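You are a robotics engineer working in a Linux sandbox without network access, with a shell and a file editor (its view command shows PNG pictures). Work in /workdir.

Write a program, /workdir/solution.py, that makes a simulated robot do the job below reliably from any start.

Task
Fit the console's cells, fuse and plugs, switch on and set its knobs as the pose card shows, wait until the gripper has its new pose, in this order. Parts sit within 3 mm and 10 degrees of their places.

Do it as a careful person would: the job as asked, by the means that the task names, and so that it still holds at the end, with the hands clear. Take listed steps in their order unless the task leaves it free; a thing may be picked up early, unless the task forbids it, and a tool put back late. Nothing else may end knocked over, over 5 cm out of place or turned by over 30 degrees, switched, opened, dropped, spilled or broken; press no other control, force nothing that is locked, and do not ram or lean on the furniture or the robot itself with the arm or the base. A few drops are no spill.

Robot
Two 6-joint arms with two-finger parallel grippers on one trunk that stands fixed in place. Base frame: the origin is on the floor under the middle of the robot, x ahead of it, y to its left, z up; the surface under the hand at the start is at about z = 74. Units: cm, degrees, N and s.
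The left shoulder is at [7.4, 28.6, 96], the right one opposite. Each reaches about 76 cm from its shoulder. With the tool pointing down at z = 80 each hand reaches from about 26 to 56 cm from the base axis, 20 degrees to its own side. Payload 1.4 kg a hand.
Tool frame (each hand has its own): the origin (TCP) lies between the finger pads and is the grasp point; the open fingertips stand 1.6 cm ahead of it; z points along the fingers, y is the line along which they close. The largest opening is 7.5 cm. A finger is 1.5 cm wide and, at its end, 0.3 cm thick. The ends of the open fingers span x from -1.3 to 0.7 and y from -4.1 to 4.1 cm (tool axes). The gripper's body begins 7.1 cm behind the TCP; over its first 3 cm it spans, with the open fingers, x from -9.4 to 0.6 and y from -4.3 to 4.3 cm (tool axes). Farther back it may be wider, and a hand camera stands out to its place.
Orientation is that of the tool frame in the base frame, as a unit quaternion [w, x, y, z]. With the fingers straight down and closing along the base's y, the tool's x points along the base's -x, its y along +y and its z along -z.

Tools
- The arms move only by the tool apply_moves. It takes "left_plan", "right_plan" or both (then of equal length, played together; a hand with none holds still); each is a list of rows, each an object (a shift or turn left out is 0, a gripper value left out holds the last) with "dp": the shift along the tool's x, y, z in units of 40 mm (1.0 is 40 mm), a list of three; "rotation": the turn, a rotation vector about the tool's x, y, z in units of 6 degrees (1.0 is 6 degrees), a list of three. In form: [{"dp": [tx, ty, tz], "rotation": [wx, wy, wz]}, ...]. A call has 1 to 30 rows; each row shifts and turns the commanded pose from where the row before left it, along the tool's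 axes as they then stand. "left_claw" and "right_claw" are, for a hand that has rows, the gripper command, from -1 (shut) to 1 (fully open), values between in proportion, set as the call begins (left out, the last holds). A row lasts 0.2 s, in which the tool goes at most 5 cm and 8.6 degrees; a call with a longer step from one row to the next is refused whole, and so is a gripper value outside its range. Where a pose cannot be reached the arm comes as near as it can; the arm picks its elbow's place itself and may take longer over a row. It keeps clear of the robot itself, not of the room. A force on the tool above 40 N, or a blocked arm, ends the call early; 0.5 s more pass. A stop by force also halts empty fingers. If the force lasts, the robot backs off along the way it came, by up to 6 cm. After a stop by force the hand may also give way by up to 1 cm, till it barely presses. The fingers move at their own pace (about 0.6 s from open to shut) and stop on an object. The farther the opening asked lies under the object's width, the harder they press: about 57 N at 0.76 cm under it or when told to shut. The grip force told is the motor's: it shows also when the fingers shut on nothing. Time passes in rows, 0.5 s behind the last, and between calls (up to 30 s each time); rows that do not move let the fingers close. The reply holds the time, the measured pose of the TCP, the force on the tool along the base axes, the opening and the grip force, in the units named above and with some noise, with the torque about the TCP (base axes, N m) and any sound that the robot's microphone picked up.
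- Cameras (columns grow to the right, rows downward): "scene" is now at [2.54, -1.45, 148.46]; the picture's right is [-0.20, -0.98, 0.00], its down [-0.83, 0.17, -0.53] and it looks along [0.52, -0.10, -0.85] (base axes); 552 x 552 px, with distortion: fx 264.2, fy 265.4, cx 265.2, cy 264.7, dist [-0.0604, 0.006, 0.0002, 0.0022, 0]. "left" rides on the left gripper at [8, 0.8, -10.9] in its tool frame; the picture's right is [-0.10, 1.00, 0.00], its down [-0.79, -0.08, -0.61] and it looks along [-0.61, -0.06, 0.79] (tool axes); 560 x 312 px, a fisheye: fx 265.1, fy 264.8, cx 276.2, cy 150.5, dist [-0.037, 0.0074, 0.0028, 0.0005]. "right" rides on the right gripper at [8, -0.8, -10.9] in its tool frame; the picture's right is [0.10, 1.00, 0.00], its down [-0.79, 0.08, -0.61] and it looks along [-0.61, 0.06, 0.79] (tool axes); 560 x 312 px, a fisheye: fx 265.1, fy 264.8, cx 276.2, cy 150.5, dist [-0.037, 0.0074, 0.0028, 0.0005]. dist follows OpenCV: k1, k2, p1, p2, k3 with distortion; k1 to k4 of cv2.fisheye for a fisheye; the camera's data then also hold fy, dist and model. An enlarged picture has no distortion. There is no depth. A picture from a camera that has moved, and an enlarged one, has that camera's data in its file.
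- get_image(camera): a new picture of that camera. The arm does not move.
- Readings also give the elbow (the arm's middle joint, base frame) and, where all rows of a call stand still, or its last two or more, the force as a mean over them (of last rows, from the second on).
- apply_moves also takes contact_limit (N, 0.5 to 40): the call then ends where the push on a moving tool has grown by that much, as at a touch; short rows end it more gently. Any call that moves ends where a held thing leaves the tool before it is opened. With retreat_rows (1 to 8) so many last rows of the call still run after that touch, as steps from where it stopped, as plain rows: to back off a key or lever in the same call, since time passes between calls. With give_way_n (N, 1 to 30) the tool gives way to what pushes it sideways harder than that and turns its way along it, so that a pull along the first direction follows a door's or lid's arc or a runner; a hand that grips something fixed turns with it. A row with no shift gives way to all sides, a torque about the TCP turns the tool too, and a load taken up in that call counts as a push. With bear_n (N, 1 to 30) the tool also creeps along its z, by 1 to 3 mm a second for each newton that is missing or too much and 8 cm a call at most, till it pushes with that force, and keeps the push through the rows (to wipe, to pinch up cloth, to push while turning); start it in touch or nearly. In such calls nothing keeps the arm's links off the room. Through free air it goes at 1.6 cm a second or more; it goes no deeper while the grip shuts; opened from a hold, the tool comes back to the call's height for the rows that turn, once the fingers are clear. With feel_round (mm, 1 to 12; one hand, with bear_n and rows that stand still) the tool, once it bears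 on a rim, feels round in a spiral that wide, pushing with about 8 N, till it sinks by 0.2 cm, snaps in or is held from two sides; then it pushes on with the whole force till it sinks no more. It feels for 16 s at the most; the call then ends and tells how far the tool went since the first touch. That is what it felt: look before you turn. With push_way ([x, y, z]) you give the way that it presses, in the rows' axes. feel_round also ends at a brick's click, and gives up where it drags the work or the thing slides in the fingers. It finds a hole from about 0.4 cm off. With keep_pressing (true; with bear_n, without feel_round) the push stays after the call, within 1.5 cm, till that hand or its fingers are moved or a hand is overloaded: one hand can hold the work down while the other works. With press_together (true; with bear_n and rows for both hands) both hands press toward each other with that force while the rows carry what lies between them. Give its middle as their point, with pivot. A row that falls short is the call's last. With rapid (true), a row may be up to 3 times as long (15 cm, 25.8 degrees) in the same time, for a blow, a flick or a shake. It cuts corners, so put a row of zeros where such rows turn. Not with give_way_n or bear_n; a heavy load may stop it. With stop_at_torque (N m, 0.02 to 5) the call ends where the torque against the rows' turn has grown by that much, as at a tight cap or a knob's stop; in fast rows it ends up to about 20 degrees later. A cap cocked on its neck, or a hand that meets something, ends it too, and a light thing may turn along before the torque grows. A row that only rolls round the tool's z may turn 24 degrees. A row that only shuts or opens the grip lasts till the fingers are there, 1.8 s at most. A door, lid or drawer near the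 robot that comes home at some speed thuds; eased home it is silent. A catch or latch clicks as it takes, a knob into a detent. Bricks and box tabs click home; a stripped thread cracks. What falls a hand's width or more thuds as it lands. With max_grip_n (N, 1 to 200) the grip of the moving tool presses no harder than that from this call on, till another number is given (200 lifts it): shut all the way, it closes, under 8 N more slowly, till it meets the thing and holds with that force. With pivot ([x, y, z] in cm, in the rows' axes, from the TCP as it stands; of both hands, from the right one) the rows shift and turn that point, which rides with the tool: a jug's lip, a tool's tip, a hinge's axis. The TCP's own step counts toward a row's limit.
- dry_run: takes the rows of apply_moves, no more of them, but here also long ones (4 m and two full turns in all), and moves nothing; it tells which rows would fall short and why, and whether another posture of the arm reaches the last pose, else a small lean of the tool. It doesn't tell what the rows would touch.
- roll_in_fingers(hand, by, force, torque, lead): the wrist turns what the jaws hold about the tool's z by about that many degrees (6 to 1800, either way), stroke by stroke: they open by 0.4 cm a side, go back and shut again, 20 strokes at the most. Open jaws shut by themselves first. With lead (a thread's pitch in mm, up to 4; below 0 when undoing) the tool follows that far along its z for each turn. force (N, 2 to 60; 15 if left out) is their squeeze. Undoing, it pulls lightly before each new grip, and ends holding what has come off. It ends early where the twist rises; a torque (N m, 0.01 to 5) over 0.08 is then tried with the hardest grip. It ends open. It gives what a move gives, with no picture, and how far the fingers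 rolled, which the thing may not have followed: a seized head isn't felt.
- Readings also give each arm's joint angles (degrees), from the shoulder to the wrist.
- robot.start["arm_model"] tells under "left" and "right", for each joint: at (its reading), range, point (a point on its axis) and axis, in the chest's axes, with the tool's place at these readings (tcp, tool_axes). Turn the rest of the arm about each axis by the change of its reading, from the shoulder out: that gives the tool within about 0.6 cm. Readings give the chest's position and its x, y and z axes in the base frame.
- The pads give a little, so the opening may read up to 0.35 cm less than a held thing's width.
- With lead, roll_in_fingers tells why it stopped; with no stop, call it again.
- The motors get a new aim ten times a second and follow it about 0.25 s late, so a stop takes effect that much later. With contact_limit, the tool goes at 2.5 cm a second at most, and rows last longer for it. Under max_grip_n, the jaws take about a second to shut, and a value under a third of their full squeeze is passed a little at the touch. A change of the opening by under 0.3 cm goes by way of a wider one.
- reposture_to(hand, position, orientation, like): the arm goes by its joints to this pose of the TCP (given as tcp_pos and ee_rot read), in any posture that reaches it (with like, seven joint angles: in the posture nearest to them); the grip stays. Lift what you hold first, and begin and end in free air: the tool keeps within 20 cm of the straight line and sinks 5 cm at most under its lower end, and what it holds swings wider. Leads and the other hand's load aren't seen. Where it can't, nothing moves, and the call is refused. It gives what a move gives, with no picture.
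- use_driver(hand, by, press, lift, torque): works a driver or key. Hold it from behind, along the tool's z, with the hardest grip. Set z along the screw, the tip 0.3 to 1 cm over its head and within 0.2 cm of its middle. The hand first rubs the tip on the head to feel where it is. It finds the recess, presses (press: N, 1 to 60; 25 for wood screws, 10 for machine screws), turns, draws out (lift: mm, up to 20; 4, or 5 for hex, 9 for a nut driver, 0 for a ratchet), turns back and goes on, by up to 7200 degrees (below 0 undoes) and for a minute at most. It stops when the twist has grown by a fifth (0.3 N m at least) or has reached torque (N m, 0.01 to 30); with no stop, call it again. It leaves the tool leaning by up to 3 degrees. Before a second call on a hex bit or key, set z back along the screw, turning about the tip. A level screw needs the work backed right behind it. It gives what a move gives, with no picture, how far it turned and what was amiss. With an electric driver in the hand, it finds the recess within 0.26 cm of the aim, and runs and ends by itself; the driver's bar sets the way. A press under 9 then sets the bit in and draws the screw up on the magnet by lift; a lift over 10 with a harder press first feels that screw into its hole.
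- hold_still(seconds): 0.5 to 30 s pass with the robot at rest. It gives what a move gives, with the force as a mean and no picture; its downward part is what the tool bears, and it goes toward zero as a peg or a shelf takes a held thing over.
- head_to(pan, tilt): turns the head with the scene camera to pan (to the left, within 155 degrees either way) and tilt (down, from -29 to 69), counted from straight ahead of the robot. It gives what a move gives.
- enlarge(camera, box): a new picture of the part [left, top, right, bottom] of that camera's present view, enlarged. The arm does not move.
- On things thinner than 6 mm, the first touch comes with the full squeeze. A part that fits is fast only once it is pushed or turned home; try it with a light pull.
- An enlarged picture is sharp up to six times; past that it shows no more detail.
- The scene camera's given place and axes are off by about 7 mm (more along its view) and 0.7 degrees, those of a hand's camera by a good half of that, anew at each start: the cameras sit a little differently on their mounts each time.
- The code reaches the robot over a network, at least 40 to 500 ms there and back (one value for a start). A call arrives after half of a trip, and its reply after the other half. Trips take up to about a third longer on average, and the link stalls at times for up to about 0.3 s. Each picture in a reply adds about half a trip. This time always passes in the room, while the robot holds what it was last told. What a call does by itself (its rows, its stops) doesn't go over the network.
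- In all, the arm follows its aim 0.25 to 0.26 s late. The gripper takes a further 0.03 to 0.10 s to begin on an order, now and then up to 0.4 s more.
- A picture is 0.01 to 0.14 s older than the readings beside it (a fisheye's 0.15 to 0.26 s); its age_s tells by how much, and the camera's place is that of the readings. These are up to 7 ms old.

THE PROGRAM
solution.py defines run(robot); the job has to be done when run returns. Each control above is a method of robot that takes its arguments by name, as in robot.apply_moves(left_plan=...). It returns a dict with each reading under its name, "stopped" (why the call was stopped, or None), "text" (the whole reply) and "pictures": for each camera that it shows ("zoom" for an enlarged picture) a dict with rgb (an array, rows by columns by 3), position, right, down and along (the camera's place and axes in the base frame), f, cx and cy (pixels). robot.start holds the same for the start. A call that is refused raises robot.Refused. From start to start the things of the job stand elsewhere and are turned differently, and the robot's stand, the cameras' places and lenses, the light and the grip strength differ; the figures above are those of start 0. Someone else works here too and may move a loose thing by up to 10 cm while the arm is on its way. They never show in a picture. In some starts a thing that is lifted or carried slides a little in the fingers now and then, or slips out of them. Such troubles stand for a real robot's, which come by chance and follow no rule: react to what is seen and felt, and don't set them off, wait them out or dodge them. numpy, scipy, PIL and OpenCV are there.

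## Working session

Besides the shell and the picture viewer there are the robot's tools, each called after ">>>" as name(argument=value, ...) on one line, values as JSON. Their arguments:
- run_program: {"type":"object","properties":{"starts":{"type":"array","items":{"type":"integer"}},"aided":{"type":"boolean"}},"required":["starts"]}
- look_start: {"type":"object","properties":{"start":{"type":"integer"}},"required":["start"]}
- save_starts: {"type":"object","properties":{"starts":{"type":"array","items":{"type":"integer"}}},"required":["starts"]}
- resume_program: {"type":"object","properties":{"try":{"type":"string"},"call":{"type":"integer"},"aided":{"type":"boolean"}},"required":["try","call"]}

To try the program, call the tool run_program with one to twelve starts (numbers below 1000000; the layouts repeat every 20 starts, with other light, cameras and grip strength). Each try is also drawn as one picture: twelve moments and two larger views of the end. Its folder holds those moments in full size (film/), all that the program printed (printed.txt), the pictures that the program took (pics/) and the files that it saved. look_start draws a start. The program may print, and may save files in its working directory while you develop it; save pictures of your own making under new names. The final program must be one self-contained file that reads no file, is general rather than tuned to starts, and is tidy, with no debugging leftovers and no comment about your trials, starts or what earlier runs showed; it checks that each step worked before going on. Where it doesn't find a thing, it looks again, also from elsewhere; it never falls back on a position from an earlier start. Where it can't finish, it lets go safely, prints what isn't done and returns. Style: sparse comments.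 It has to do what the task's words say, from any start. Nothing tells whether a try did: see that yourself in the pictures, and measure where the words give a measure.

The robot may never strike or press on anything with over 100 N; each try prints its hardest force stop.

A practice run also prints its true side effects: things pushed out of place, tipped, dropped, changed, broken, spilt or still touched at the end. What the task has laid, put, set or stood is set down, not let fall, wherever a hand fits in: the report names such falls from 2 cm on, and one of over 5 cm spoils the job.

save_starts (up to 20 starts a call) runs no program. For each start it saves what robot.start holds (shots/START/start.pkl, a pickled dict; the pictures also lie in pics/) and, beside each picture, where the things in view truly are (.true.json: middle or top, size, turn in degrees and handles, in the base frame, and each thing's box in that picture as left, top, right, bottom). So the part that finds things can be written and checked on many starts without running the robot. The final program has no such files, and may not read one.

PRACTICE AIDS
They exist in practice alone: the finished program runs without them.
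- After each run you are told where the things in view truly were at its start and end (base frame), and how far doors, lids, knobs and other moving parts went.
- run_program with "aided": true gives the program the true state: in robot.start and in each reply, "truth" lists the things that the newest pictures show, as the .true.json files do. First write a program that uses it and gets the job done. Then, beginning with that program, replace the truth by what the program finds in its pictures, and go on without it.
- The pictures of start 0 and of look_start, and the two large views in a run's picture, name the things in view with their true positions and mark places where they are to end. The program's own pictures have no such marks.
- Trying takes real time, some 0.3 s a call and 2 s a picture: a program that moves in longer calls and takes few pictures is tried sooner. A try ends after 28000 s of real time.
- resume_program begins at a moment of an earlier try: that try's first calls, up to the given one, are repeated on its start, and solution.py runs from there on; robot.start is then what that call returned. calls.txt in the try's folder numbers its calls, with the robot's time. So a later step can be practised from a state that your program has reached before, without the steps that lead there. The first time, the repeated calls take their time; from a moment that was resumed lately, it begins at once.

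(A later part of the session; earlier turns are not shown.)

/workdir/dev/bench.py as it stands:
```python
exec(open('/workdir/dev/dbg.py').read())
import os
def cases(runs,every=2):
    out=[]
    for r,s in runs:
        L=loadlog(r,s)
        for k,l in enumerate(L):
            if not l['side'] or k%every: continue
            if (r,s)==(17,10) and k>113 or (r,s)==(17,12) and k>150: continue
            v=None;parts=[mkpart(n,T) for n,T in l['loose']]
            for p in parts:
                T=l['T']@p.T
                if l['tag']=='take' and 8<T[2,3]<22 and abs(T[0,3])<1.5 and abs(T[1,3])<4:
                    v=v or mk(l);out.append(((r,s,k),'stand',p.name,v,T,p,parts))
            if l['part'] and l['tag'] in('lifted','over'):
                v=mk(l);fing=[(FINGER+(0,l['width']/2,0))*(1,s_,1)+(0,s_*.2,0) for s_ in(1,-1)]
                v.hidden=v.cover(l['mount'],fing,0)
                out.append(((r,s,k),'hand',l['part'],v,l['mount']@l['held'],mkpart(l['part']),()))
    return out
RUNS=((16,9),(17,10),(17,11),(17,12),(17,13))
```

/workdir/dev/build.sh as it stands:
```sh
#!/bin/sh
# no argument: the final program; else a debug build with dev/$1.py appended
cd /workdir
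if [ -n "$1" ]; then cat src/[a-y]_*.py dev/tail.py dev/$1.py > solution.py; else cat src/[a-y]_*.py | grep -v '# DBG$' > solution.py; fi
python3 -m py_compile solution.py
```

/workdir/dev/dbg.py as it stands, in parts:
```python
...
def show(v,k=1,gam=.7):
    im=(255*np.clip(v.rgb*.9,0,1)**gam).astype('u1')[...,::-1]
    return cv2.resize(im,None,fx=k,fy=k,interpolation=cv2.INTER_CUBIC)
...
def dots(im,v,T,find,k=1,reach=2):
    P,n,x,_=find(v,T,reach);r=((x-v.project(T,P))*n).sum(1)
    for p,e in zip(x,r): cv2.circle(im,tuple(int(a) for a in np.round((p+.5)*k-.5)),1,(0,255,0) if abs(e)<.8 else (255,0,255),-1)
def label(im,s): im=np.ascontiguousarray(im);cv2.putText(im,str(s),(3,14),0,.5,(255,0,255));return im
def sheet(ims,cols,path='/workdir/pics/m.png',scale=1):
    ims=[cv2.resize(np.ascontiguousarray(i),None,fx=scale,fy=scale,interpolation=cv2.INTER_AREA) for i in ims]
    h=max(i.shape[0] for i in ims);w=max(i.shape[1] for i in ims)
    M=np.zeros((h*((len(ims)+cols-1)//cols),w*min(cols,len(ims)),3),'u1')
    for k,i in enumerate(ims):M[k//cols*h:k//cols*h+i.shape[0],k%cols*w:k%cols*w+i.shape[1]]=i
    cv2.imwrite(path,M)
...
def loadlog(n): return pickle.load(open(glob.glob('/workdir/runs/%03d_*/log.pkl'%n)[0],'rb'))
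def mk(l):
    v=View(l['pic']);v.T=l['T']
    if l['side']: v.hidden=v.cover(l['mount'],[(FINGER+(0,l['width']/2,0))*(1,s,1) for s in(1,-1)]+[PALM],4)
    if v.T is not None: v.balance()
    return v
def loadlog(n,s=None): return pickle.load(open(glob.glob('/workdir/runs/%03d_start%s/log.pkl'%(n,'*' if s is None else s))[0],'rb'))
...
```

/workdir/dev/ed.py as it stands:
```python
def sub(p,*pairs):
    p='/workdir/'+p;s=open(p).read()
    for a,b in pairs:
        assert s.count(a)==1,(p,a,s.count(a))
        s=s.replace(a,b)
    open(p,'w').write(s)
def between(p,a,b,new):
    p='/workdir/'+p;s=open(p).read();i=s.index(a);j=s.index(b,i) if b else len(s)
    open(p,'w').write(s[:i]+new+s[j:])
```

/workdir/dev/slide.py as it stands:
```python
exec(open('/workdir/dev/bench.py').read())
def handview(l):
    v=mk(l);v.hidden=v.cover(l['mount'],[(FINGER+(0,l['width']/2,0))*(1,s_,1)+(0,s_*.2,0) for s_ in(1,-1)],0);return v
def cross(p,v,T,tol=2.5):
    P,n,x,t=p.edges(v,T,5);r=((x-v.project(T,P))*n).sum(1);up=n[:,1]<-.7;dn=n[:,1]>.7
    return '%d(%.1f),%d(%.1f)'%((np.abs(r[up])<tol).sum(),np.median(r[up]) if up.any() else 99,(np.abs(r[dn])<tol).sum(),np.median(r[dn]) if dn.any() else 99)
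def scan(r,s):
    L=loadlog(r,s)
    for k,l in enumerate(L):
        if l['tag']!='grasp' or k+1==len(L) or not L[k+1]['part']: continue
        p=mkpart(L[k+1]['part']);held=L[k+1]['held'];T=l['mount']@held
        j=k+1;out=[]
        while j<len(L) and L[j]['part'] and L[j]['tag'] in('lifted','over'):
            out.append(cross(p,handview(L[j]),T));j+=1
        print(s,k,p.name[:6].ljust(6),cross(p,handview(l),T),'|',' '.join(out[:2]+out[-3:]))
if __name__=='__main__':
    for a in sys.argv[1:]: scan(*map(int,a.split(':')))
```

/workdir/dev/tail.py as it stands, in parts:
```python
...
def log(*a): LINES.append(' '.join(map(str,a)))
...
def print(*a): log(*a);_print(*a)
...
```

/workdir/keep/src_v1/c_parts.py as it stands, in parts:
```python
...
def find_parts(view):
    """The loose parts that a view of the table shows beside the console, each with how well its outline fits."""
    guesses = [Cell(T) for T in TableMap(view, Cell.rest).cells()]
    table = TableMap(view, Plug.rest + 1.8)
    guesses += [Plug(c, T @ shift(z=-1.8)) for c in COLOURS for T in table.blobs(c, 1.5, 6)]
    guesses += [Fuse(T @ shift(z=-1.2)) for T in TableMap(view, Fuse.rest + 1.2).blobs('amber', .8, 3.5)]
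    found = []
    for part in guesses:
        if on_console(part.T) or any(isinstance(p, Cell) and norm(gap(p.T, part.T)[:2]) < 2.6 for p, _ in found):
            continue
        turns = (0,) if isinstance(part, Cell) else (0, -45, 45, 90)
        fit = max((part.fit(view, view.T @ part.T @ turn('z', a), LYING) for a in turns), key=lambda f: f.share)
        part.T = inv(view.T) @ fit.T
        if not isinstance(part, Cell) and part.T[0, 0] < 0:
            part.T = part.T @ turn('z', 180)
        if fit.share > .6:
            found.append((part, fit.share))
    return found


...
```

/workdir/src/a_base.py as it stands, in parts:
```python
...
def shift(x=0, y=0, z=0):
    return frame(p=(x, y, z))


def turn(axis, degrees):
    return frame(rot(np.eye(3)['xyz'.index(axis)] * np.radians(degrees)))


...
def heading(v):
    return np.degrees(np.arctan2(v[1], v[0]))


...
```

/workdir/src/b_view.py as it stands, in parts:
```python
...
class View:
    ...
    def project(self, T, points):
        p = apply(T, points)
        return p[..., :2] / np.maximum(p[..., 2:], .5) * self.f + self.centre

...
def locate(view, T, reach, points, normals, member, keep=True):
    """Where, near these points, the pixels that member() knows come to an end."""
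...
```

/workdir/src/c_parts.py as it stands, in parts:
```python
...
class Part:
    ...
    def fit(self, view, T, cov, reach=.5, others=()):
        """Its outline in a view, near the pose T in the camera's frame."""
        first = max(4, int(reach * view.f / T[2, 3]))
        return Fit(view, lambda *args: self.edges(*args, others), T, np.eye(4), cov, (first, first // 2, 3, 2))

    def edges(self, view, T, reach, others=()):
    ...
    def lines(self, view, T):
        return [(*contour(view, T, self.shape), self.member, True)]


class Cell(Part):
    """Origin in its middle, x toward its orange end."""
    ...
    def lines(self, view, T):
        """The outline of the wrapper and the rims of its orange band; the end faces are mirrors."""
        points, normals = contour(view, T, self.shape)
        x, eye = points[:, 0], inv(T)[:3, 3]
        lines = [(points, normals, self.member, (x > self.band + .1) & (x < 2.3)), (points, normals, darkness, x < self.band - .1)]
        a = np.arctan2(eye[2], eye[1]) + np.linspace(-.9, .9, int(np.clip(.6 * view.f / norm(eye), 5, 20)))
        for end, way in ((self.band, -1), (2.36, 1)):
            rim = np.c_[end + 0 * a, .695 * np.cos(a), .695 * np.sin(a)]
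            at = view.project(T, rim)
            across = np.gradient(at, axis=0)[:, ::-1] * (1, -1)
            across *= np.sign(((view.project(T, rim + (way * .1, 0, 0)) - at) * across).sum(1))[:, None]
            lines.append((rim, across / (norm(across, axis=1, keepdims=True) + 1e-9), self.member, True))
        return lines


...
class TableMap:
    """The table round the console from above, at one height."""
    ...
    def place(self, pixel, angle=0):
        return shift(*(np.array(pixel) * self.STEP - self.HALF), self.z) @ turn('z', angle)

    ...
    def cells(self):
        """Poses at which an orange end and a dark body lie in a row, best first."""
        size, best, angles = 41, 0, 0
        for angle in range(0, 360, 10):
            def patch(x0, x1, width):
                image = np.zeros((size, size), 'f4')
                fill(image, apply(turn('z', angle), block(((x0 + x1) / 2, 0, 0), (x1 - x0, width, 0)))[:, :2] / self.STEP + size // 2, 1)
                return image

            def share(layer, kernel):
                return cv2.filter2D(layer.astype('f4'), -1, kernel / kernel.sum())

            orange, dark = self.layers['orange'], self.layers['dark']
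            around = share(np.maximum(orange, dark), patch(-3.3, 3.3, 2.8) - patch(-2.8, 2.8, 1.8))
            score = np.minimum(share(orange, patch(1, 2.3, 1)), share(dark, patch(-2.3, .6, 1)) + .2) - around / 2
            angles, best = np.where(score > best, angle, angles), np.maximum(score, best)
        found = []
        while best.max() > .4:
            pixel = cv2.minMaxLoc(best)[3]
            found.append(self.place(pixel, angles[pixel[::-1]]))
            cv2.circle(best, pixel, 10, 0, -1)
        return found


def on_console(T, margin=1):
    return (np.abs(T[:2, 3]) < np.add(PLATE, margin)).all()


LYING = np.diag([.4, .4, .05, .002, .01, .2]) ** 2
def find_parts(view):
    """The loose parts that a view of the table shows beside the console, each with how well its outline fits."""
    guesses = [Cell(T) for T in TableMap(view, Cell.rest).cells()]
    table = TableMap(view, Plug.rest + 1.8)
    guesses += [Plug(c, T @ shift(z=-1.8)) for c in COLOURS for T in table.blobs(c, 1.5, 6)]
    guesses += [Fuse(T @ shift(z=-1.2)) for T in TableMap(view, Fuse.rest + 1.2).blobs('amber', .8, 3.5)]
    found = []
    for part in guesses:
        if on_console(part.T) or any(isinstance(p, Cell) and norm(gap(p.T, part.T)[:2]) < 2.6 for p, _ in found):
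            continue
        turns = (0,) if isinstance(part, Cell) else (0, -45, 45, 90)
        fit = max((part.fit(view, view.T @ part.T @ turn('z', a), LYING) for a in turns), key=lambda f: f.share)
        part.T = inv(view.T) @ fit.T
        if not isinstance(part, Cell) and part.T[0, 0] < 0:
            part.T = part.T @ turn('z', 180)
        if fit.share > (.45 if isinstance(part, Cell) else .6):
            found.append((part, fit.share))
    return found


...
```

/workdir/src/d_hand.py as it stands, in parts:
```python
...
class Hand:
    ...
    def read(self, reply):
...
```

```bash
cd /workdir && cat > /tmp/a.py <<'E'
exec(open('/workdir/dev/bench.py').read())
ims=[]
for r,s in ((16,9),(17,12),(17,13)):
    L=loadlog(r,s);l=L[1];v=mk(l)
    for T in TableMap(v,Cell.rest).cells():
        if on_console(T): continue
        p=Cell(T);fit=p.fit(v,v.T@T,LYING)
        sh=[]
        for P,n,m,keep_ in p.lines(v,fit.T):
            P,n,x,t=locate(v,fit.T,2,P,n,m,keep_);sh.append('%d/%d'%((np.abs(((x-v.project(fit.T,P))*n).sum(1))<1.2).sum(),t))
        print(s,T[:2,3],round(fit.share,2),sh)
        k=4;im=show(v,k);dots(im,v,fit.T,lambda v,T,r:p.edges(v,T,r),k)
        c=(v.project(fit.T,(0,0,0))*k).astype(int);h=120
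        ims.append(label(im[max(c[1]-h,0):c[1]+h,max(c[0]-h,0):c[0]+h],'%s %.2f'%(s,fit.share)))
sheet(ims,5)
E
python3 /tmp/a.py
```

```text
9 [21.4 -6.2] 0.65 ['12/17', '31/48', '6/6', '6/6']
9 [21.4  2.8] 0.72 ['13/16', '28/46', '6/6', '6/6']
9 [21.4 -1.6] 0.72 ['12/16', '29/47', '6/6', '6/6']
9 [21.4  7.4] 0.71 ['11/16', '28/45', '6/6', '6/6']
9 [20.   5.2] 0.32 ['7/13', '14/40', '0/6', '0/6']
9 [5.2 8.4] 0.47 ['6/10', '18/36', '0/5', '2/5']
9 [23.2  0.8] 0.29 ['5/14', '14/42', '0/6', '0/6']
9 [-20.4  17.8] 0.34 ['7/9', '5/28', '4/5', '0/5']
12 [21.4 -6.2] 0.52 ['4/16', '30/49', '6/6', '5/6']
12 [21.4 -1.6] 0.68 ['12/18', '29/47', '6/6', '6/6']
12 [21.4  2.8] 0.66 ['12/16', '27/46', '6/6', '6/6']
12 [21.4  7.4] 0.67 ['9/16', '29/45', '6/6', '6/6']
12 [19.6  5.4] 0.34 ['7/13', '15/40', '0/6', '0/6']
12 [23.2  0.8] 0.3 ['3/14', '15/43', '0/6', '0/6']
12 [-20.8  17.8] 0.26 ['5/10', '4/24', '3/5', '0/5']
13 [21.4 -6.2] 0.66 ['12/17', '33/48', '6/6', '6/6']
13 [21.4  2.8] 0.73 ['13/16', '29/46', '6/6', '6/6']
13 [21.4 -1.6] 0.71 ['13/17', '30/47', '6/6', '6/6']
13 [21.4  7.4] 0.74 ['11/16', '30/45', '6/6', '6/6']
13 [-19.6  14.8] 0.46 ['6/10', '14/32', '0/5', '4/5']
13 [19.6  5.4] 0.35 ['7/13', '16/40', '0/6', '0/6']
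13 [-21.4  17.2] 0.24 ['5/10', '6/30', '3/5', '0/5']
13 [23.2  0.8] 0.33 ['4/14', '16/43', '0/6', '0/6']
```

View /workdir/pics/m.png

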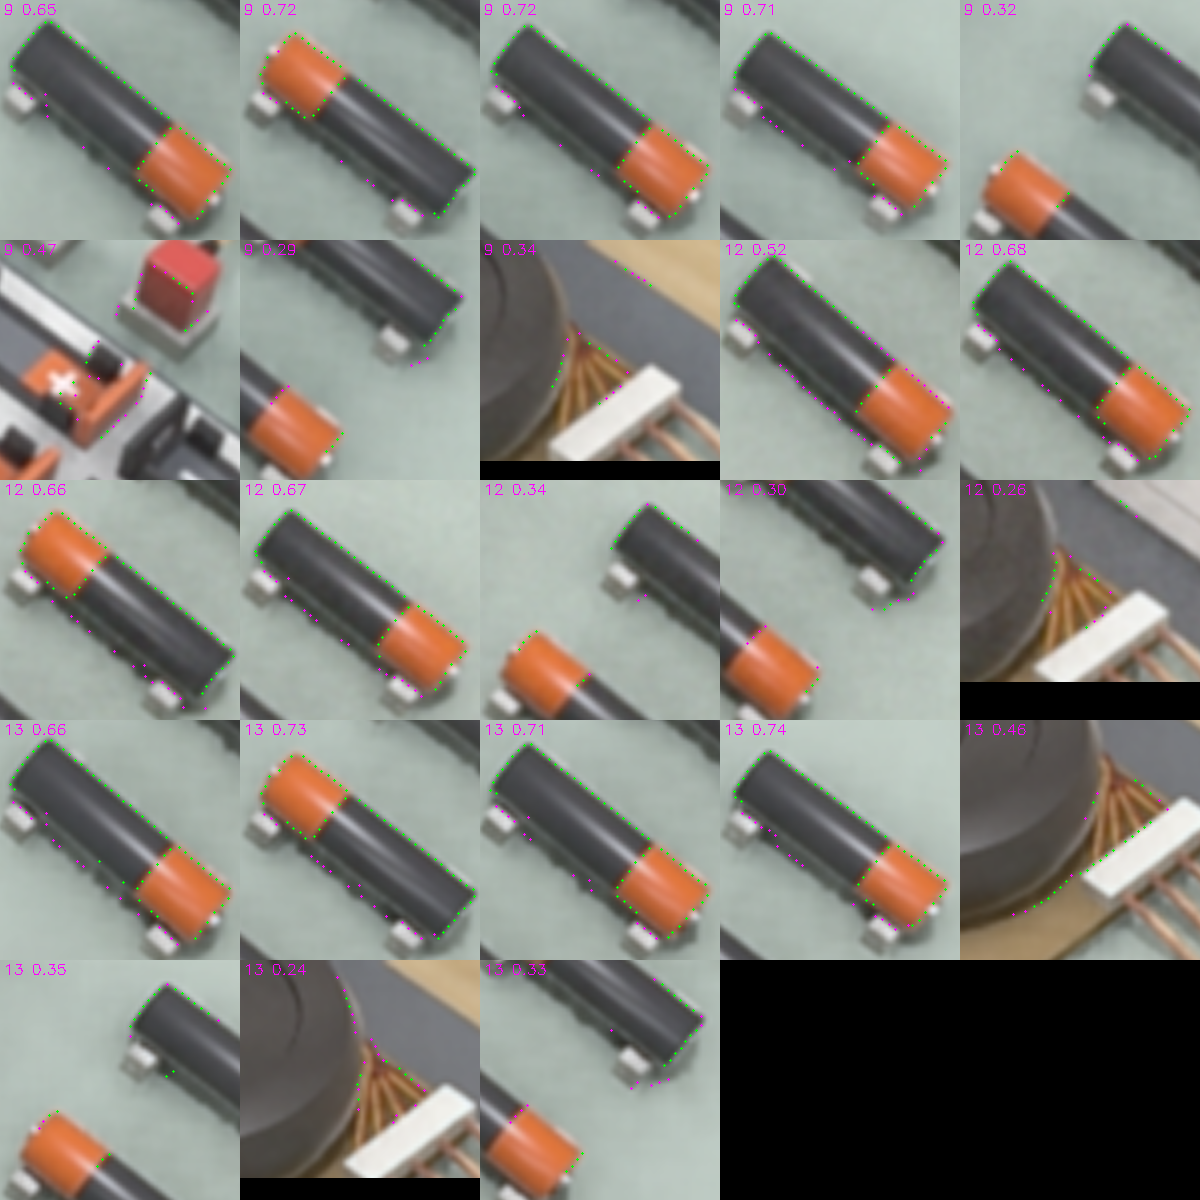

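```bash
cd /workdir && python3 - <<'E'
exec(open('dev/ed.py').read())
sub('src/c_parts.py',
("np.linspace(-.9, .9, int(np.clip(.6 * view.f / norm(eye), 5, 20)))","np.linspace(-.9, .9, 20)"),
("fit.share > (.45 if isinstance(part, Cell) else .6)","fit.share > .6"))
E
cat > /tmp/a.py <<'E'
exec(open('/workdir/dev/bench.py').read())
for r,s in RUNS:
    L=loadlog(r,s)
    for l in L:
      if not l['side'] and l['T'] is not None and l['tag'] in('','take','after','over','down') :
        v=mk(l)
        print(s,l['n'],[(p.name[:3],*p.T[:2,3].round(2).tolist(),round(heading(p.T[:,0])),round(sh,2)) for p,sh in find_parts(v) if p.name in('cell','fuse')],[round(Cell(T).fit(v,v.T@T,LYING).share,2) for T in TableMap(v,Cell.rest).cells() if not on_console(T)])
E
python3 /tmp/a.py | cut -c1-260; dev/build.sh full
```

```text
9 9 [('cel', 21.53, -5.93, 0, 0.78), ('cel', 21.47, 3.06, -180, 0.79), ('cel', 21.52, -1.44, 0, 0.79), ('cel', 21.52, 7.56, 0, 0.79), ('fus', -19.52, -3.97, 0, 1.0)] [0.78, 0.79, 0.79, 0.79, 0.23, 0.4, 0.21, 0.38]
10 9 [('cel', 21.52, -5.94, 0, 0.77), ('cel', 21.47, 3.05, 180, 0.77), ('cel', 21.52, -1.45, 0, 0.78), ('cel', 21.52, 7.55, 0, 0.79), ('fus', -19.53, -3.98, 0, 1.0)] [0.77, 0.77, 0.78, 0.79, 0.23, 0.21]
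10 337 [] []
10 338 [('fus', -17.5, -6.04, 42, 0.67)] [0.53, 0.44]
10 347 [] []
10 348 [('cel', -32.72, 12.49, 109, 0.64), ('fus', -17.18, -6.0, 9, 0.61)] [0.64, 0.44]
10 357 [] []
10 358 [('fus', -17.5, -6.03, 42, 0.67)] []
11 9 [('cel', 21.52, -5.94, 0, 0.78), ('cel', 21.47, 3.05, -180, 0.81), ('cel', 21.51, -1.44, 0, 0.79), ('cel', 21.52, 7.55, 0, 0.81), ('fus', -19.52, -3.98, 0, 1.0)] [0.78, 0.81, 0.79, 0.81, 0.23, 0.25, 0.39]
12 9 [('cel', 21.52, -1.44, 0, 0.75), ('cel', 21.47, 3.06, -180, 0.77), ('cel', 21.52, 7.56, 0, 0.77), ('fus', -19.52, -3.97, 0, 1.0)] [0.51, 0.75, 0.77, 0.77, 0.24, 0.22, 0.3]
12 188 [('fus', -19.52, -3.97, 0, 1.0)] [0.52, 0.31, 0.29]
12 189 [('cel', 21.54, -5.95, 0, 0.7), ('fus', -19.56, -3.94, 0, 1.0)] [0.7, 0.51, 0.44, 0.29]
12 355 [] [0.24]
12 370 [] [0.19, 0.51, 0.43, 0.48]
12 385 [] [0.18, 0.3]
12 402 [] [0.31, 0.58, 0.4]
12 417 [] [0.24]
12 428 [] [0.4]
13 9 [('cel', 21.54, -5.94, 0, 0.73), ('cel', 21.47, 3.08, 180, 0.8), ('cel', 21.54, -1.43, 0, 0.79), ('cel', 21.54, 7.58, 0, 0.81), ('fus', -19.53, -3.96, 0, 1.0)] [0.73, 0.8, 0.79, 0.81, 0.41, 0.25, 0.34, 0.24]
```

```bash
cd /workdir && python3 - <<'E'
exec(open('dev/ed.py').read())
sub('src/c_parts.py',
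("            pixel = cv2.minMaxLoc(best)[3]\n","            pixel = cv2.minMaxLoc(best)[3]\n            log('   cell score', best.max().round(2), self.place(pixel)[:2, 3]) if not on_console(self.place(pixel)) else 0  # DBG\n"),
("""        turns = (0,) if isinstance(part, Cell) else (0, -45, 45, 90)
        fit = max((part.fit(view, view.T @ part.T @ turn('z', a), LYING) for a in turns), key=lambda f: f.share)
""","""        tries = [shift(y=y) for y in (0, -.3, .3)] if isinstance(part, Cell) else [turn('z', a) for a in (0, -45, 45, 90)]
        fit = max((part.fit(view, view.T @ part.T @ T, LYING) for T in tries), key=lambda f: f.share)
"""))
E
cat > /tmp/a.py <<'E'
exec(open('/workdir/dev/bench.py').read())
for r,s in RUNS:
    L=loadlog(r,s)
    for l in L:
      if not l['side'] and l['T'] is not None and l['tag'] in('','take','after','over','down') :
        v=mk(l);O=[];log=lambda *a:O.append(round(float(a[1]),2))
        print(s,l['n'],[(p.name[:3],*p.T[:2,3].round(2).tolist(),round(heading(p.T[:,0])),round(sh,2)) for p,sh in find_parts(v) if p.name in('cell',)],O)
E
python3 /tmp/a.py | cut -c1-260
```

```text
9 9 [('cel', 21.53, -5.93, 0, 0.79), ('cel', 21.47, 3.06, -180, 0.79), ('cel', 21.52, -1.44, 0, 0.79), ('cel', 21.52, 7.56, 0, 0.79)] [0.98, 0.96, 0.96, 0.95, 0.47, 0.45, 0.41, 0.41]
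10 9 [('cel', 21.52, -5.94, 0, 0.77), ('cel', 21.47, 3.05, 180, 0.77), ('cel', 21.52, -1.45, 0, 0.78), ('cel', 21.52, 7.55, 0, 0.8)] [0.98, 0.97, 0.96, 0.95, 0.47, 0.42]
10 337 [] []
10 338 [] [0.45, 0.43]
10 347 [] []
10 348 [('cel', -32.72, 12.49, 109, 0.64)] [0.4, 0.4]
10 357 [] []
10 358 [] []
11 9 [('cel', 21.52, -5.94, 0, 0.79), ('cel', 21.47, 3.05, -180, 0.81), ('cel', 21.51, -1.44, 0, 0.79), ('cel', 21.52, 7.55, 0, 0.81)] [0.98, 0.97, 0.96, 0.95, 0.47, 0.42, 0.41]
12 9 [('cel', 21.52, -5.93, 0, 0.76), ('cel', 21.52, -1.44, 0, 0.77), ('cel', 21.47, 3.06, -180, 0.77), ('cel', 21.52, 7.56, 0, 0.78)] [0.98, 0.96, 0.96, 0.94, 0.47, 0.43, 0.41]
12 188 [('cel', 21.52, -5.93, 0, 0.75)] [0.98, 0.45, 0.41]
12 189 [('cel', 21.55, -6.0, -2, 0.73)] [0.98, 0.44, 0.41, 0.41]
12 355 [] [0.44]
12 370 [] [0.51, 0.48, 0.47, 0.4]
12 385 [] [0.44, 0.41]
12 402 [] [0.55, 0.49, 0.45]
12 417 [] [0.44]
12 428 [] [0.46]
13 9 [('cel', 21.54, -5.92, 0, 0.81), ('cel', 21.47, 3.08, 180, 0.8), ('cel', 21.54, -1.43, 0, 0.79), ('cel', 21.54, 7.58, 0, 0.81)] [0.98, 0.97, 0.96, 0.95, 0.49, 0.47, 0.47, 0.44]
```

```bash
cd /workdir && python3 - <<'E'
exec(open('dev/ed.py').read())
sub('src/c_parts.py',
("            log('   cell score', best.max().round(2), self.place(pixel)[:2, 3]) if not on_console(self.place(pixel)) else 0  # DBG\n",""),
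("while best.max() > .4:","while best.max() > .7:"),
("fit.share > .6:","fit.share > .55:"))
E
dev/build.sh full
```

```text
(no output)
```

>>> run_program(starts=[14,15,16,17,18,19])

```text
start 14: the program ran to its end; ended at 689 s after 615 calls; force stops 0; side effects: none; picture: runs/018_start14/film.png
truly, at the start (base frame, cm): console cell middle [39.3, -26.6, 76.0], turned -135.0 degrees; console cell middle [36.1, -23.4, 76.0], turned 45.0 degrees; console cell middle [32.9, -20.2, 76.0], turned -135.0 degrees; console cell middle [29.8, -17.0, 76.0], turned -135.0 degrees; red servo plug middle [53.1, -17.3, 76.4], turned -135.0 degrees; yellow servo plug middle [47.2, -23.3, 76.4], turned -135.0 degrees; green servo plug middle [56.1, -14.4, 76.4], turned -135.0 degrees; blue servo plug middle [50.1, -20.3, 76.4], turned -135.0 degrees; trainer arm middle [77.9, 5.5, 77.9], turned 45.0 degrees; console switch middle [38.0, -12.1, 78.7], turned to -12.0 degrees (shut -12.0, open 12.0); claw dial middle [41.9, -8.4, 79.4], turned to 54.0 degrees (shut 0.0, open 270.0); roll dial middle [46.2, -4.2, 79.4], turned to 135.0 degrees (shut 0.0, open 270.0); lift dial middle [50.4, 0.1, 79.4], turned to 0.0 degrees (shut 0.0, open 270.0); servo console middle [49.1, -6.0, 77.3], turned -135.0 degrees; pan dial middle [54.7, 4.3, 79.4], turned to 54.0 degrees (shut 0.0, open 270.0); blue wiping cloth middle [34.4, -46.8, 75.4], its own corners [[35.5, -63.6, 74.1], [49.1, -50.3, 74.1], [32.1, -31.7, 74.1], [20.5, -42.4, 74.1]], 45% lying open
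truly, at the end (base frame, cm): console cell middle [45.2, -17.6, 79.2], turned -135.0 degrees; console cell middle [42.9, -15.3, 79.2], turned -135.0 degrees; console cell middle [47.7, -10.5, 79.2], turned -135.0 degrees; console cell middle [50.0, -12.8, 79.2], turned -135.0 degrees; console fuse middle [58.0, 1.9, 79.3], turned -135.0 degrees; red servo plug middle [61.0, -0.7, 79.8], turned -135.0 degrees; yellow servo plug middle [58.6, -3.1, 79.8], turned -136.0 degrees; green servo plug middle [56.2, -5.5, 79.8], turned -135.0 degrees; blue servo plug middle [53.8, -7.9, 79.8], turned -135.0 degrees; trainer arm middle [77.9, 5.5, 77.9], turned 45.0 degrees; blue wiping cloth middle [34.4, -46.8, 75.4], its own corners [[35.5, -63.6, 74.1], [49.1, -50.3, 74.1], [32.1, -31.7, 74.1], [20.5, -42.4, 74.1]], 45% lying open; console switch middle [38.0, -12.1, 78.7], turned to 12.0 degrees (shut -12.0, open 12.0); claw dial middle [41.9, -8.4, 79.4], turned to 188.3 degrees (shut 0.0, open 270.0); pan dial middle [54.7, 4.3, 79.4], turned to 160.8 degrees (shut 0.0, open 270.0); lift dial middle [50.4, 0.1, 79.4], turned to 132.4 degrees (shut 0.0, open 270.0); roll dial middle [46.2, -4.2, 79.4], turned to 214.9 degrees (shut 0.0, open 270.0)
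truly, parts that move: console switch turns from -12 (shut) to 12 (open) degrees: -12 at the start, -12 to 12 on the way, 12 at the end; claw dial turns from 0 (shut) to 270 (open) degrees: 54 at the start, 53.5 to 188.3 on the way, 188.3 at the end; roll dial turns from 0 (shut) to 270 (open) degrees: 135 at the start, 135 to 214.9 on the way, 214.9 at the end; lift dial turns from 0 (shut) to 270 (open) degrees: 0 at the start, 0 to 132.4 on the way, 132.4 at the end; pan dial turns from 0 (shut) to 270 (open) degrees: 54 at the start, 53.8 to 160.8 on the way, 160.8 at the end; trainer turntable turns from -68 (shut) to 68 (open) degrees: 40.5 at the start, 40.5 to 40.5 on the way, 40.5 at the end
Done.

start 15: the program ran to its end; ended at 691 s after 557 calls; force stops 0; side effects: none; picture: runs/018_start15/film.png
truly, at the start (base frame, cm): console cell middle [39.3, -26.6, 76.0], turned -135.0 degrees; console cell middle [36.1, -23.4, 76.0], turned 45.0 degrees; console cell middle [32.9, -20.2, 76.0], turned -135.0 degrees; console cell middle [29.8, -17.0, 76.0], turned -135.0 degrees; console fuse middle [60.1, 10.6, 75.9], turned -135.0 degrees; red servo plug middle [53.1, -17.3, 76.4], turned -135.0 degrees; yellow servo plug middle [47.2, -23.3, 76.4], turned -135.0 degrees; green servo plug middle [56.1, -14.4, 76.4], turned -135.0 degrees; blue servo plug middle [50.1, -20.3, 76.4], turned -135.0 degrees; trainer arm middle [77.9, 5.5, 77.9], turned 45.0 degrees; console switch middle [38.0, -12.1, 78.7], turned to -12.0 degrees (shut -12.0, open 12.0); claw dial middle [41.9, -8.4, 79.4], turned to 54.0 degrees (shut 0.0, open 270.0); roll dial middle [46.2, -4.2, 79.4], turned to 135.0 degrees (shut 0.0, open 270.0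); lift dial middle [50.4, 0.1, 79.4], turned to 0.0 degrees (shut 0.0, open 270.0); blue wiping cloth middle [34.4, -46.8, 75.4], its own corners [[35.5, -63.6, 74.1], [49.1, -50.3, 74.1], [32.1, -31.7, 74.1], [20.5, -42.4, 74.1]], 45% lying open; servo console middle [49.1, -6.0, 77.3], turned -135.0 degrees
truly, at the end (base frame, cm): console cell middle [45.2, -17.6, 79.2], turned -135.0 degrees; console cell middle [42.8, -15.3, 79.2], turned -135.0 degrees; console cell middle [47.7, -10.5, 79.2], turned -135.0 degrees; console cell middle [50.0, -12.8, 79.2], turned -135.0 degrees; console fuse middle [58.0, 1.8, 79.3], turned -135.0 degrees; red servo plug middle [61.0, -0.7, 79.8], turned -136.0 degrees; yellow servo plug middle [58.6, -3.0, 79.8], turned -135.0 degrees; green servo plug middle [56.2, -5.5, 79.8], turned -135.0 degrees; blue servo plug middle [53.8, -7.9, 79.8], turned -135.0 degrees; trainer arm middle [77.9, 5.5, 77.9], turned 45.0 degrees; blue wiping cloth middle [34.4, -46.8, 75.4], its own corners [[35.5, -63.6, 74.1], [49.1, -50.3, 74.1], [32.1, -31.7, 74.1], [20.5, -42.4, 74.1]], 45% lying open; console switch middle [38.0, -12.1, 78.7], turned to 12.0 degrees (shut -12.0, open 12.0); claw dial middle [41.9, -8.4, 79.4], turned to 187.5 degrees (shut 0.0, open 270.0); pan dial middle [54.7, 4.3, 79.4], turned to 161.0 degrees (shut 0.0, open 270.0); lift dial middle [50.4, 0.1, 79.4], turned to 134.8 degrees (shut 0.0, open 270.0); roll dial middle [46.2, -4.2, 79.4], turned to 214.8 degrees (shut 0.0, open 270.0)
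truly, parts that move: console switch turns from -12 (shut) to 12 (open) degrees: -12 at the start, -12 to 12 on the way, 12 at the end; claw dial turns from 0 (shut) to 270 (open) degrees: 54 at the start, 53.5 to 187.5 on the way, 187.5 at the end; roll dial turns from 0 (shut) to 270 (open) degrees: 135 at the start, 135 to 214.8 on the way, 214.8 at the end; lift dial turns from 0 (shut) to 270 (open) degrees: 0 at the start, 0 to 134.9 on the way, 134.8 at the end; pan dial turns from 0 (shut) to 270 (open) degrees: 54 at the start, 54 to 161 on the way, 161 at the end
Done.

start 16: the program ran to its end; ended at 741 s after 677 calls; force stops 0; side effects: none; picture: runs/018_start16/film.png
truly, at the start (base frame, cm): console cell middle [39.3, -26.6, 76.0], turned -135.0 degrees; console cell middle [36.1, -23.4, 76.0], turned 45.0 degrees; console cell middle [32.9, -20.2, 76.0], turned -135.0 degrees; console cell middle [29.8, -17.0, 76.0], turned -135.0 degrees; console fuse middle [60.1, 10.6, 75.9], turned -135.0 degrees; red servo plug middle [53.1, -17.3, 76.4], turned -135.0 degrees; yellow servo plug middle [47.2, -23.3, 76.4], turned -135.0 degrees; green servo plug middle [56.1, -14.4, 76.4], turned -135.0 degrees; blue servo plug middle [50.1, -20.3, 76.4], turned -135.0 degrees; trainer arm middle [77.9, 5.5, 77.9], turned 45.0 degrees; console switch middle [38.0, -12.1, 78.7], turned to -12.0 degrees (shut -12.0, open 12.0); claw dial middle [41.9, -8.4, 79.4], turned to 54.0 degrees (shut 0.0, open 270.0); roll dial middle [46.2, -4.2, 79.4], turned to 135.0 degrees (shut 0.0, open 270.0); lift dial middle [50.4, 0.1, 79.4], turned to 0.0 degrees (shut 0.0, open 270.0); servo console middle [49.1, -6.0, 77.3], turned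 -135.0 degrees; pan dial middle [54.7, 4.3, 79.4], turned to 54.0 degrees (shut 0.0, open 270.0)
truly, at the end (base frame, cm): console cell middle [45.2, -17.6, 79.2], turned -136.0 degrees; console cell middle [42.9, -15.3, 79.2], turned -135.0 degrees; console cell middle [47.7, -10.5, 79.2], turned -135.0 degrees; console cell middle [50.0, -12.8, 79.2], turned -135.0 degrees; console fuse middle [58.0, 1.9, 79.3], turned -135.0 degrees; red servo plug middle [61.0, -0.6, 79.8], turned -136.0 degrees; yellow servo plug middle [58.6, -3.0, 79.8], turned -135.0 degrees; green servo plug middle [56.2, -5.5, 79.8], turned -135.0 degrees; blue servo plug middle [53.8, -7.8, 79.8], turned -135.0 degrees; trainer arm middle [77.9, 5.5, 77.9], turned 45.0 degrees; blue wiping cloth middle [34.4, -46.8, 75.4], its own corners [[35.5, -63.6, 74.1], [49.1, -50.3, 74.1], [32.1, -31.7, 74.1], [20.5, -42.4, 74.1]], 45% lying open; console switch middle [38.0, -12.1, 78.7], turned to 12.0 degrees (shut -12.0, open 12.0); claw dial middle [41.9, -8.4, 79.4], turned to 188.6 degrees (shut 0.0, open 270.0); pan dial middle [54.7, 4.3, 79.4], turned to 161.7 degrees (shut 0.0, open 270.0); lift dial middle [50.4, 0.1, 79.4], turned to 135.4 degrees (shut 0.0, open 270.0); roll dial middle [46.2, -4.2, 79.4], turned to 215.5 degrees (shut 0.0, open 270.0)
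truly, parts that move: console switch turns from -12 (shut) to 12 (open) degrees: -12 at the start, -12 to 12 on the way, 12 at the end; claw dial turns from 0 (shut) to 270 (open) degrees: 54 at the start, 53.8 to 188.6 on the way, 188.6 at the end; roll dial turns from 0 (shut) to 270 (open) degrees: 135 at the start, 135 to 215.6 on the way, 215.5 at the end; lift dial turns from 0 (shut) to 270 (open) degrees: 0 at the start, 0 to 135.4 on the way, 135.4 at the end; pan dial turns from 0 (shut) to 270 (open) degrees: 54 at the start, 54 to 161.7 on the way, 161.7 at the end
Trying again: the right hand does not come to its place
Done.

start 17: the program ran to its end; ended at 689 s after 574 calls; force stops 0; side effects: none; picture: runs/018_start17/film.png
truly, at the start (base frame, cm): console cell middle [39.3, -26.6, 76.0], turned -135.0 degrees; console cell middle [36.1, -23.4, 76.0], turned 45.0 degrees; console cell middle [32.9, -20.2, 76.0], turned -135.0 degrees; console cell middle [29.8, -17.0, 76.0], turned -135.0 degrees; console fuse middle [60.1, 10.6, 75.9], turned -135.0 degrees; red servo plug middle [53.1, -17.3, 76.4], turned -135.0 degrees; yellow servo plug middle [47.2, -23.3, 76.4], turned -135.0 degrees; green servo plug middle [56.1, -14.4, 76.4], turned -135.0 degrees; blue servo plug middle [50.1, -20.3, 76.4], turned -135.0 degrees; trainer arm middle [77.9, 5.5, 77.9], turned 45.0 degrees; claw dial middle [41.9, -8.4, 79.4], turned to 54.0 degrees (shut 0.0, open 270.0); console switch middle [38.0, -12.1, 78.7], turned to -12.0 degrees (shut -12.0, open 12.0); roll dial middle [46.2, -4.2, 79.4], turned to 135.0 degrees (shut 0.0, open 270.0); blue wiping cloth middle [34.4, -46.8, 75.4], its own corners [[35.5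, -63.6, 74.1], [49.1, -50.3, 74.1], [32.1, -31.7, 74.1], [20.5, -42.4, 74.1]], 45% lying open; lift dial middle [50.4, 0.1, 79.4], turned to 0.0 degrees (shut 0.0, open 270.0); servo console middle [49.1, -6.0, 77.3], turned -135.0 degrees
truly, at the end (base frame, cm): console cell middle [45.2, -17.6, 79.2], turned -135.0 degrees; console cell middle [42.9, -15.3, 79.2], turned -135.0 degrees; console cell middle [47.7, -10.5, 79.2], turned -135.0 degrees; console cell middle [50.0, -12.8, 79.2], turned -135.0 degrees; console fuse middle [58.0, 1.9, 79.3], turned -135.0 degrees; red servo plug middle [61.0, -0.7, 79.8], turned -135.0 degrees; yellow servo plug middle [58.6, -3.1, 79.8], turned -135.0 degrees; green servo plug middle [56.2, -5.5, 79.8], turned -134.0 degrees; blue servo plug middle [53.8, -7.9, 79.8], turned -134.0 degrees; trainer arm middle [77.9, 5.5, 77.9], turned 45.0 degrees; blue wiping cloth middle [34.4, -46.8, 75.4], its own corners [[35.5, -63.6, 74.1], [49.1, -50.3, 74.1], [32.1, -31.7, 74.1], [20.5, -42.4, 74.1]], 45% lying open; console switch middle [38.0, -12.1, 78.7], turned to 12.0 degrees (shut -12.0, open 12.0); claw dial middle [41.9, -8.4, 79.4], turned to 188.7 degrees (shut 0.0, open 270.0); pan dial middle [54.7, 4.3, 79.4], turned to 160.5 degrees (shut 0.0, open 270.0); lift dial middle [50.4, 0.1, 79.4], turned to 134.1 degrees (shut 0.0, open 270.0); roll dial middle [46.2, -4.2, 79.4], turned to 214.6 degrees (shut 0.0, open 270.0)
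truly, parts that move: claw dial turns from 0 (shut) to 270 (open) degrees: 54 at the start, 54 to 188.7 on the way, 188.7 at the end; console switch turns from -12 (shut) to 12 (open) degrees: -12 at the start, -12 to 12 on the way, 12 at the end; roll dial turns from 0 (shut) to 270 (open) degrees: 135 at the start, 135 to 214.7 on the way, 214.6 at the end; lift dial turns from 0 (shut) to 270 (open) degrees: 0 at the start, 0 to 134.1 on the way, 134.1 at the end; pan dial turns from 0 (shut) to 270 (open) degrees: 54 at the start, 53.4 to 160.6 on the way, 160.5 at the end
Done.

start 18: the program ran to its end; ended at 751 s after 588 calls; force stops 0; side effects: none; picture: runs/018_start18/film.png
truly, at the start (base frame, cm): console cell middle [39.3, -26.6, 76.0], turned -135.0 degrees; console cell middle [36.1, -23.4, 76.0], turned 45.0 degrees; console cell middle [32.9, -20.2, 76.0], turned -135.0 degrees; console cell middle [29.8, -17.0, 76.0], turned -135.0 degrees; console fuse middle [60.1, 10.6, 75.9], turned -135.0 degrees; red servo plug middle [53.1, -17.3, 76.4], turned -135.0 degrees; yellow servo plug middle [47.2, -23.3, 76.4], turned -135.0 degrees; green servo plug middle [56.1, -14.4, 76.4], turned -135.0 degrees; blue servo plug middle [50.1, -20.3, 76.4], turned -135.0 degrees; trainer arm middle [77.9, 5.5, 77.9], turned 45.0 degrees; claw dial middle [41.9, -8.4, 79.4], turned to 54.0 degrees (shut 0.0, open 270.0); console switch middle [38.0, -12.1, 78.7], turned to -12.0 degrees (shut -12.0, open 12.0); roll dial middle [46.2, -4.2, 79.4], turned to 135.0 degrees (shut 0.0, open 270.0); lift dial middle [50.4, 0.1, 79.4], turned to 0.0 degrees (shut 0.0, open 270.0); servo console middle [49.1, -6.0, 77.3],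 turned -135.0 degrees; pan dial middle [54.7, 4.3, 79.4], turned to 54.0 degrees (shut 0.0, open 270.0)
truly, at the end (base frame, cm): console cell middle [45.2, -17.6, 79.2], turned -135.0 degrees; console cell middle [42.9, -15.3, 79.2], turned -135.0 degrees; console cell middle [47.7, -10.5, 79.2], turned -135.0 degrees; console cell middle [50.0, -12.8, 79.2], turned -135.0 degrees; console fuse middle [58.0, 1.9, 79.3], turned -135.0 degrees; red servo plug middle [61.0, -0.6, 79.8], turned -135.0 degrees; yellow servo plug middle [58.6, -3.0, 79.8], turned -135.0 degrees; green servo plug middle [56.2, -5.4, 79.8], turned -135.0 degrees; blue servo plug middle [53.8, -7.8, 79.8], turned -135.0 degrees; trainer arm middle [77.9, 5.5, 77.9], turned 45.0 degrees; blue wiping cloth middle [34.4, -46.8, 75.4], its own corners [[35.5, -63.6, 74.1], [49.1, -50.3, 74.1], [32.1, -31.7, 74.1], [20.5, -42.4, 74.1]], 45% lying open; console switch middle [38.0, -12.1, 78.7], turned to 12.0 degrees (shut -12.0, open 12.0); claw dial middle [41.9, -8.4, 79.4], turned to 188.7 degrees (shut 0.0, open 270.0); pan dial middle [54.7, 4.3, 79.4], turned to 161.1 degrees (shut 0.0, open 270.0); lift dial middle [50.4, 0.1, 79.4], turned to 135.3 degrees (shut 0.0, open 270.0); roll dial middle [46.2, -4.2, 79.4], turned to 215.1 degrees (shut 0.0, open 270.0)
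truly, parts that move: claw dial turns from 0 (shut) to 270 (open) degrees: 54 at the start, 54 to 188.7 on the way, 188.7 at the end; console switch turns from -12 (shut) to 12 (open) degrees: -12 at the start, -12 to 12 on the way, 12 at the end; roll dial turns from 0 (shut) to 270 (open) degrees: 135 at the start, 135 to 215.2 on the way, 215.1 at the end; lift dial turns from 0 (shut) to 270 (open) degrees: 0 at the start, 0 to 135.3 on the way, 135.3 at the end; pan dial turns from 0 (shut) to 270 (open) degrees: 54 at the start, 54 to 161.2 on the way, 161.1 at the end
Done.

start 19: the program ran to its end; ended at 631 s after 554 calls; force stops 0; side effects: none; picture: runs/018_start19/film.png
truly, at the start (base frame, cm): console cell middle [39.3, -26.6, 76.0], turned -135.0 degrees; console cell middle [36.1, -23.4, 76.0], turned 45.0 degrees; console cell middle [32.9, -20.2, 76.0], turned -135.0 degrees; console cell middle [29.8, -17.0, 76.0], turned -135.0 degrees; console fuse middle [60.1, 10.6, 75.9], turned -135.0 degrees; red servo plug middle [53.1, -17.3, 76.4], turned -135.0 degrees; yellow servo plug middle [47.2, -23.3, 76.4], turned -135.0 degrees; green servo plug middle [56.1, -14.4, 76.4], turned -135.0 degrees; blue servo plug middle [50.1, -20.3, 76.4], turned -135.0 degrees; trainer arm middle [77.9, 5.5, 77.9], turned 45.0 degrees; console switch middle [38.0, -12.1, 78.7], turned to -12.0 degrees (shut -12.0, open 12.0); claw dial middle [41.9, -8.4, 79.4], turned to 54.0 degrees (shut 0.0, open 270.0); roll dial middle [46.2, -4.2, 79.4], turned to 135.0 degrees (shut 0.0, open 270.0); lift dial middle [50.4, 0.1, 79.4], turned to 0.0 degrees (shut 0.0, open 270.0); servo console middle [49.1, -6.0, 77.3], turned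 -135.0 degrees; pan dial middle [54.7, 4.3, 79.4], turned to 54.0 degrees (shut 0.0, open 270.0)
truly, at the end (base frame, cm): console cell middle [45.2, -17.6, 79.2], turned -135.0 degrees; console cell middle [42.8, -15.3, 79.2], turned -135.0 degrees; console cell middle [47.7, -10.5, 79.2], turned -135.0 degrees; console cell middle [50.0, -12.8, 79.2], turned -135.0 degrees; console fuse middle [58.0, 1.9, 79.3], turned -135.0 degrees; red servo plug middle [61.0, -0.7, 79.8], turned -135.0 degrees; yellow servo plug middle [58.6, -3.1, 79.8], turned -135.0 degrees; green servo plug middle [56.2, -5.5, 79.8], turned -135.0 degrees; blue servo plug middle [53.8, -7.9, 79.8], turned -135.0 degrees; trainer arm middle [77.9, 5.5, 77.9], turned 45.0 degrees; blue wiping cloth middle [34.4, -46.8, 75.4], its own corners [[35.5, -63.6, 74.1], [49.1, -50.3, 74.1], [32.1, -31.7, 74.1], [20.5, -42.4, 74.1]], 45% lying open; console switch middle [38.0, -12.1, 78.7], turned to 12.0 degrees (shut -12.0, open 12.0); claw dial middle [41.9, -8.4, 79.4], turned to 189.0 degrees (shut 0.0, open 270.0); pan dial middle [54.7, 4.3, 79.4], turned to 160.2 degrees (shut 0.0, open 270.0); lift dial middle [50.4, 0.1, 79.4], turned to 135.6 degrees (shut 0.0, open 270.0); roll dial middle [46.2, -4.2, 79.4], turned to 215.5 degrees (shut 0.0, open 270.0)
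truly, parts that move: console switch turns from -12 (shut) to 12 (open) degrees: -12 at the start, -12 to 12 on the way, 12 at the end; claw dial turns from 0 (shut) to 270 (open) degrees: 54 at the start, 54 to 189 on the way, 189 at the end; roll dial turns from 0 (shut) to 270 (open) degrees: 135 at the start, 135 to 215.7 on the way, 215.5 at the end; lift dial turns from 0 (shut) to 270 (open) degrees: 0 at the start, 0 to 135.7 on the way, 135.6 at the end; pan dial turns from 0 (shut) to 270 (open) degrees: 54 at the start, 53.9 to 160.3 on the way, 160.2 at the end; trainer turntable turns from -68 (shut) to 68 (open) degrees: 40.5 at the start, 40.5 to 40.5 on the way, 40.5 at the end
Done.
```

```bash
cd /workdir; mkdir -p keep/src_v2 && cp src/*.py keep/src_v2/; ls runs/018_start14/film runs/018_start19/film; python3 - <<'E'
import cv2,glob,numpy as np
ims=[]
for s in (14,19,15):
    fs=sorted(glob.glob('/workdir/runs/018_start%d/film/*.png'%s))
    for f in (fs[1],fs[8],fs[-2],fs[-1]):
        im=cv2.imread(f);h=im.shape[0];im=im[int(h*.15):int(h*.55),int(h*.12):int(h*.52)]
        im=cv2.resize(im,(320,320),interpolation=cv2.INTER_CUBIC);cv2.putText(im,'%d %s'%(s,f.split('/')[-1]),(3,14),0,.5,(255,0,255));ims.append(im)
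cv2.imwrite('/workdir/pics/m.png',np.vstack([np.hstack(ims[i:i+4]) for i in (0,4,8)]))
E
```

```text
runs/018_start14/film:
00_0s.png
01_31s.png
02_58s.png
03_94s.png
04_117s.png
05_167s.png
06_208s.png
07_292s.png
08_366s.png
09_505s.png
10_591s.png
11_689s.png

runs/018_start19/film:
00_0s.png
01_12s.png
02_53s.png
03_79s.png
04_106s.png
05_153s.png
06_196s.png
07_270s.png
08_337s.png
09_416s.png
10_581s.png
11_631s.png
```

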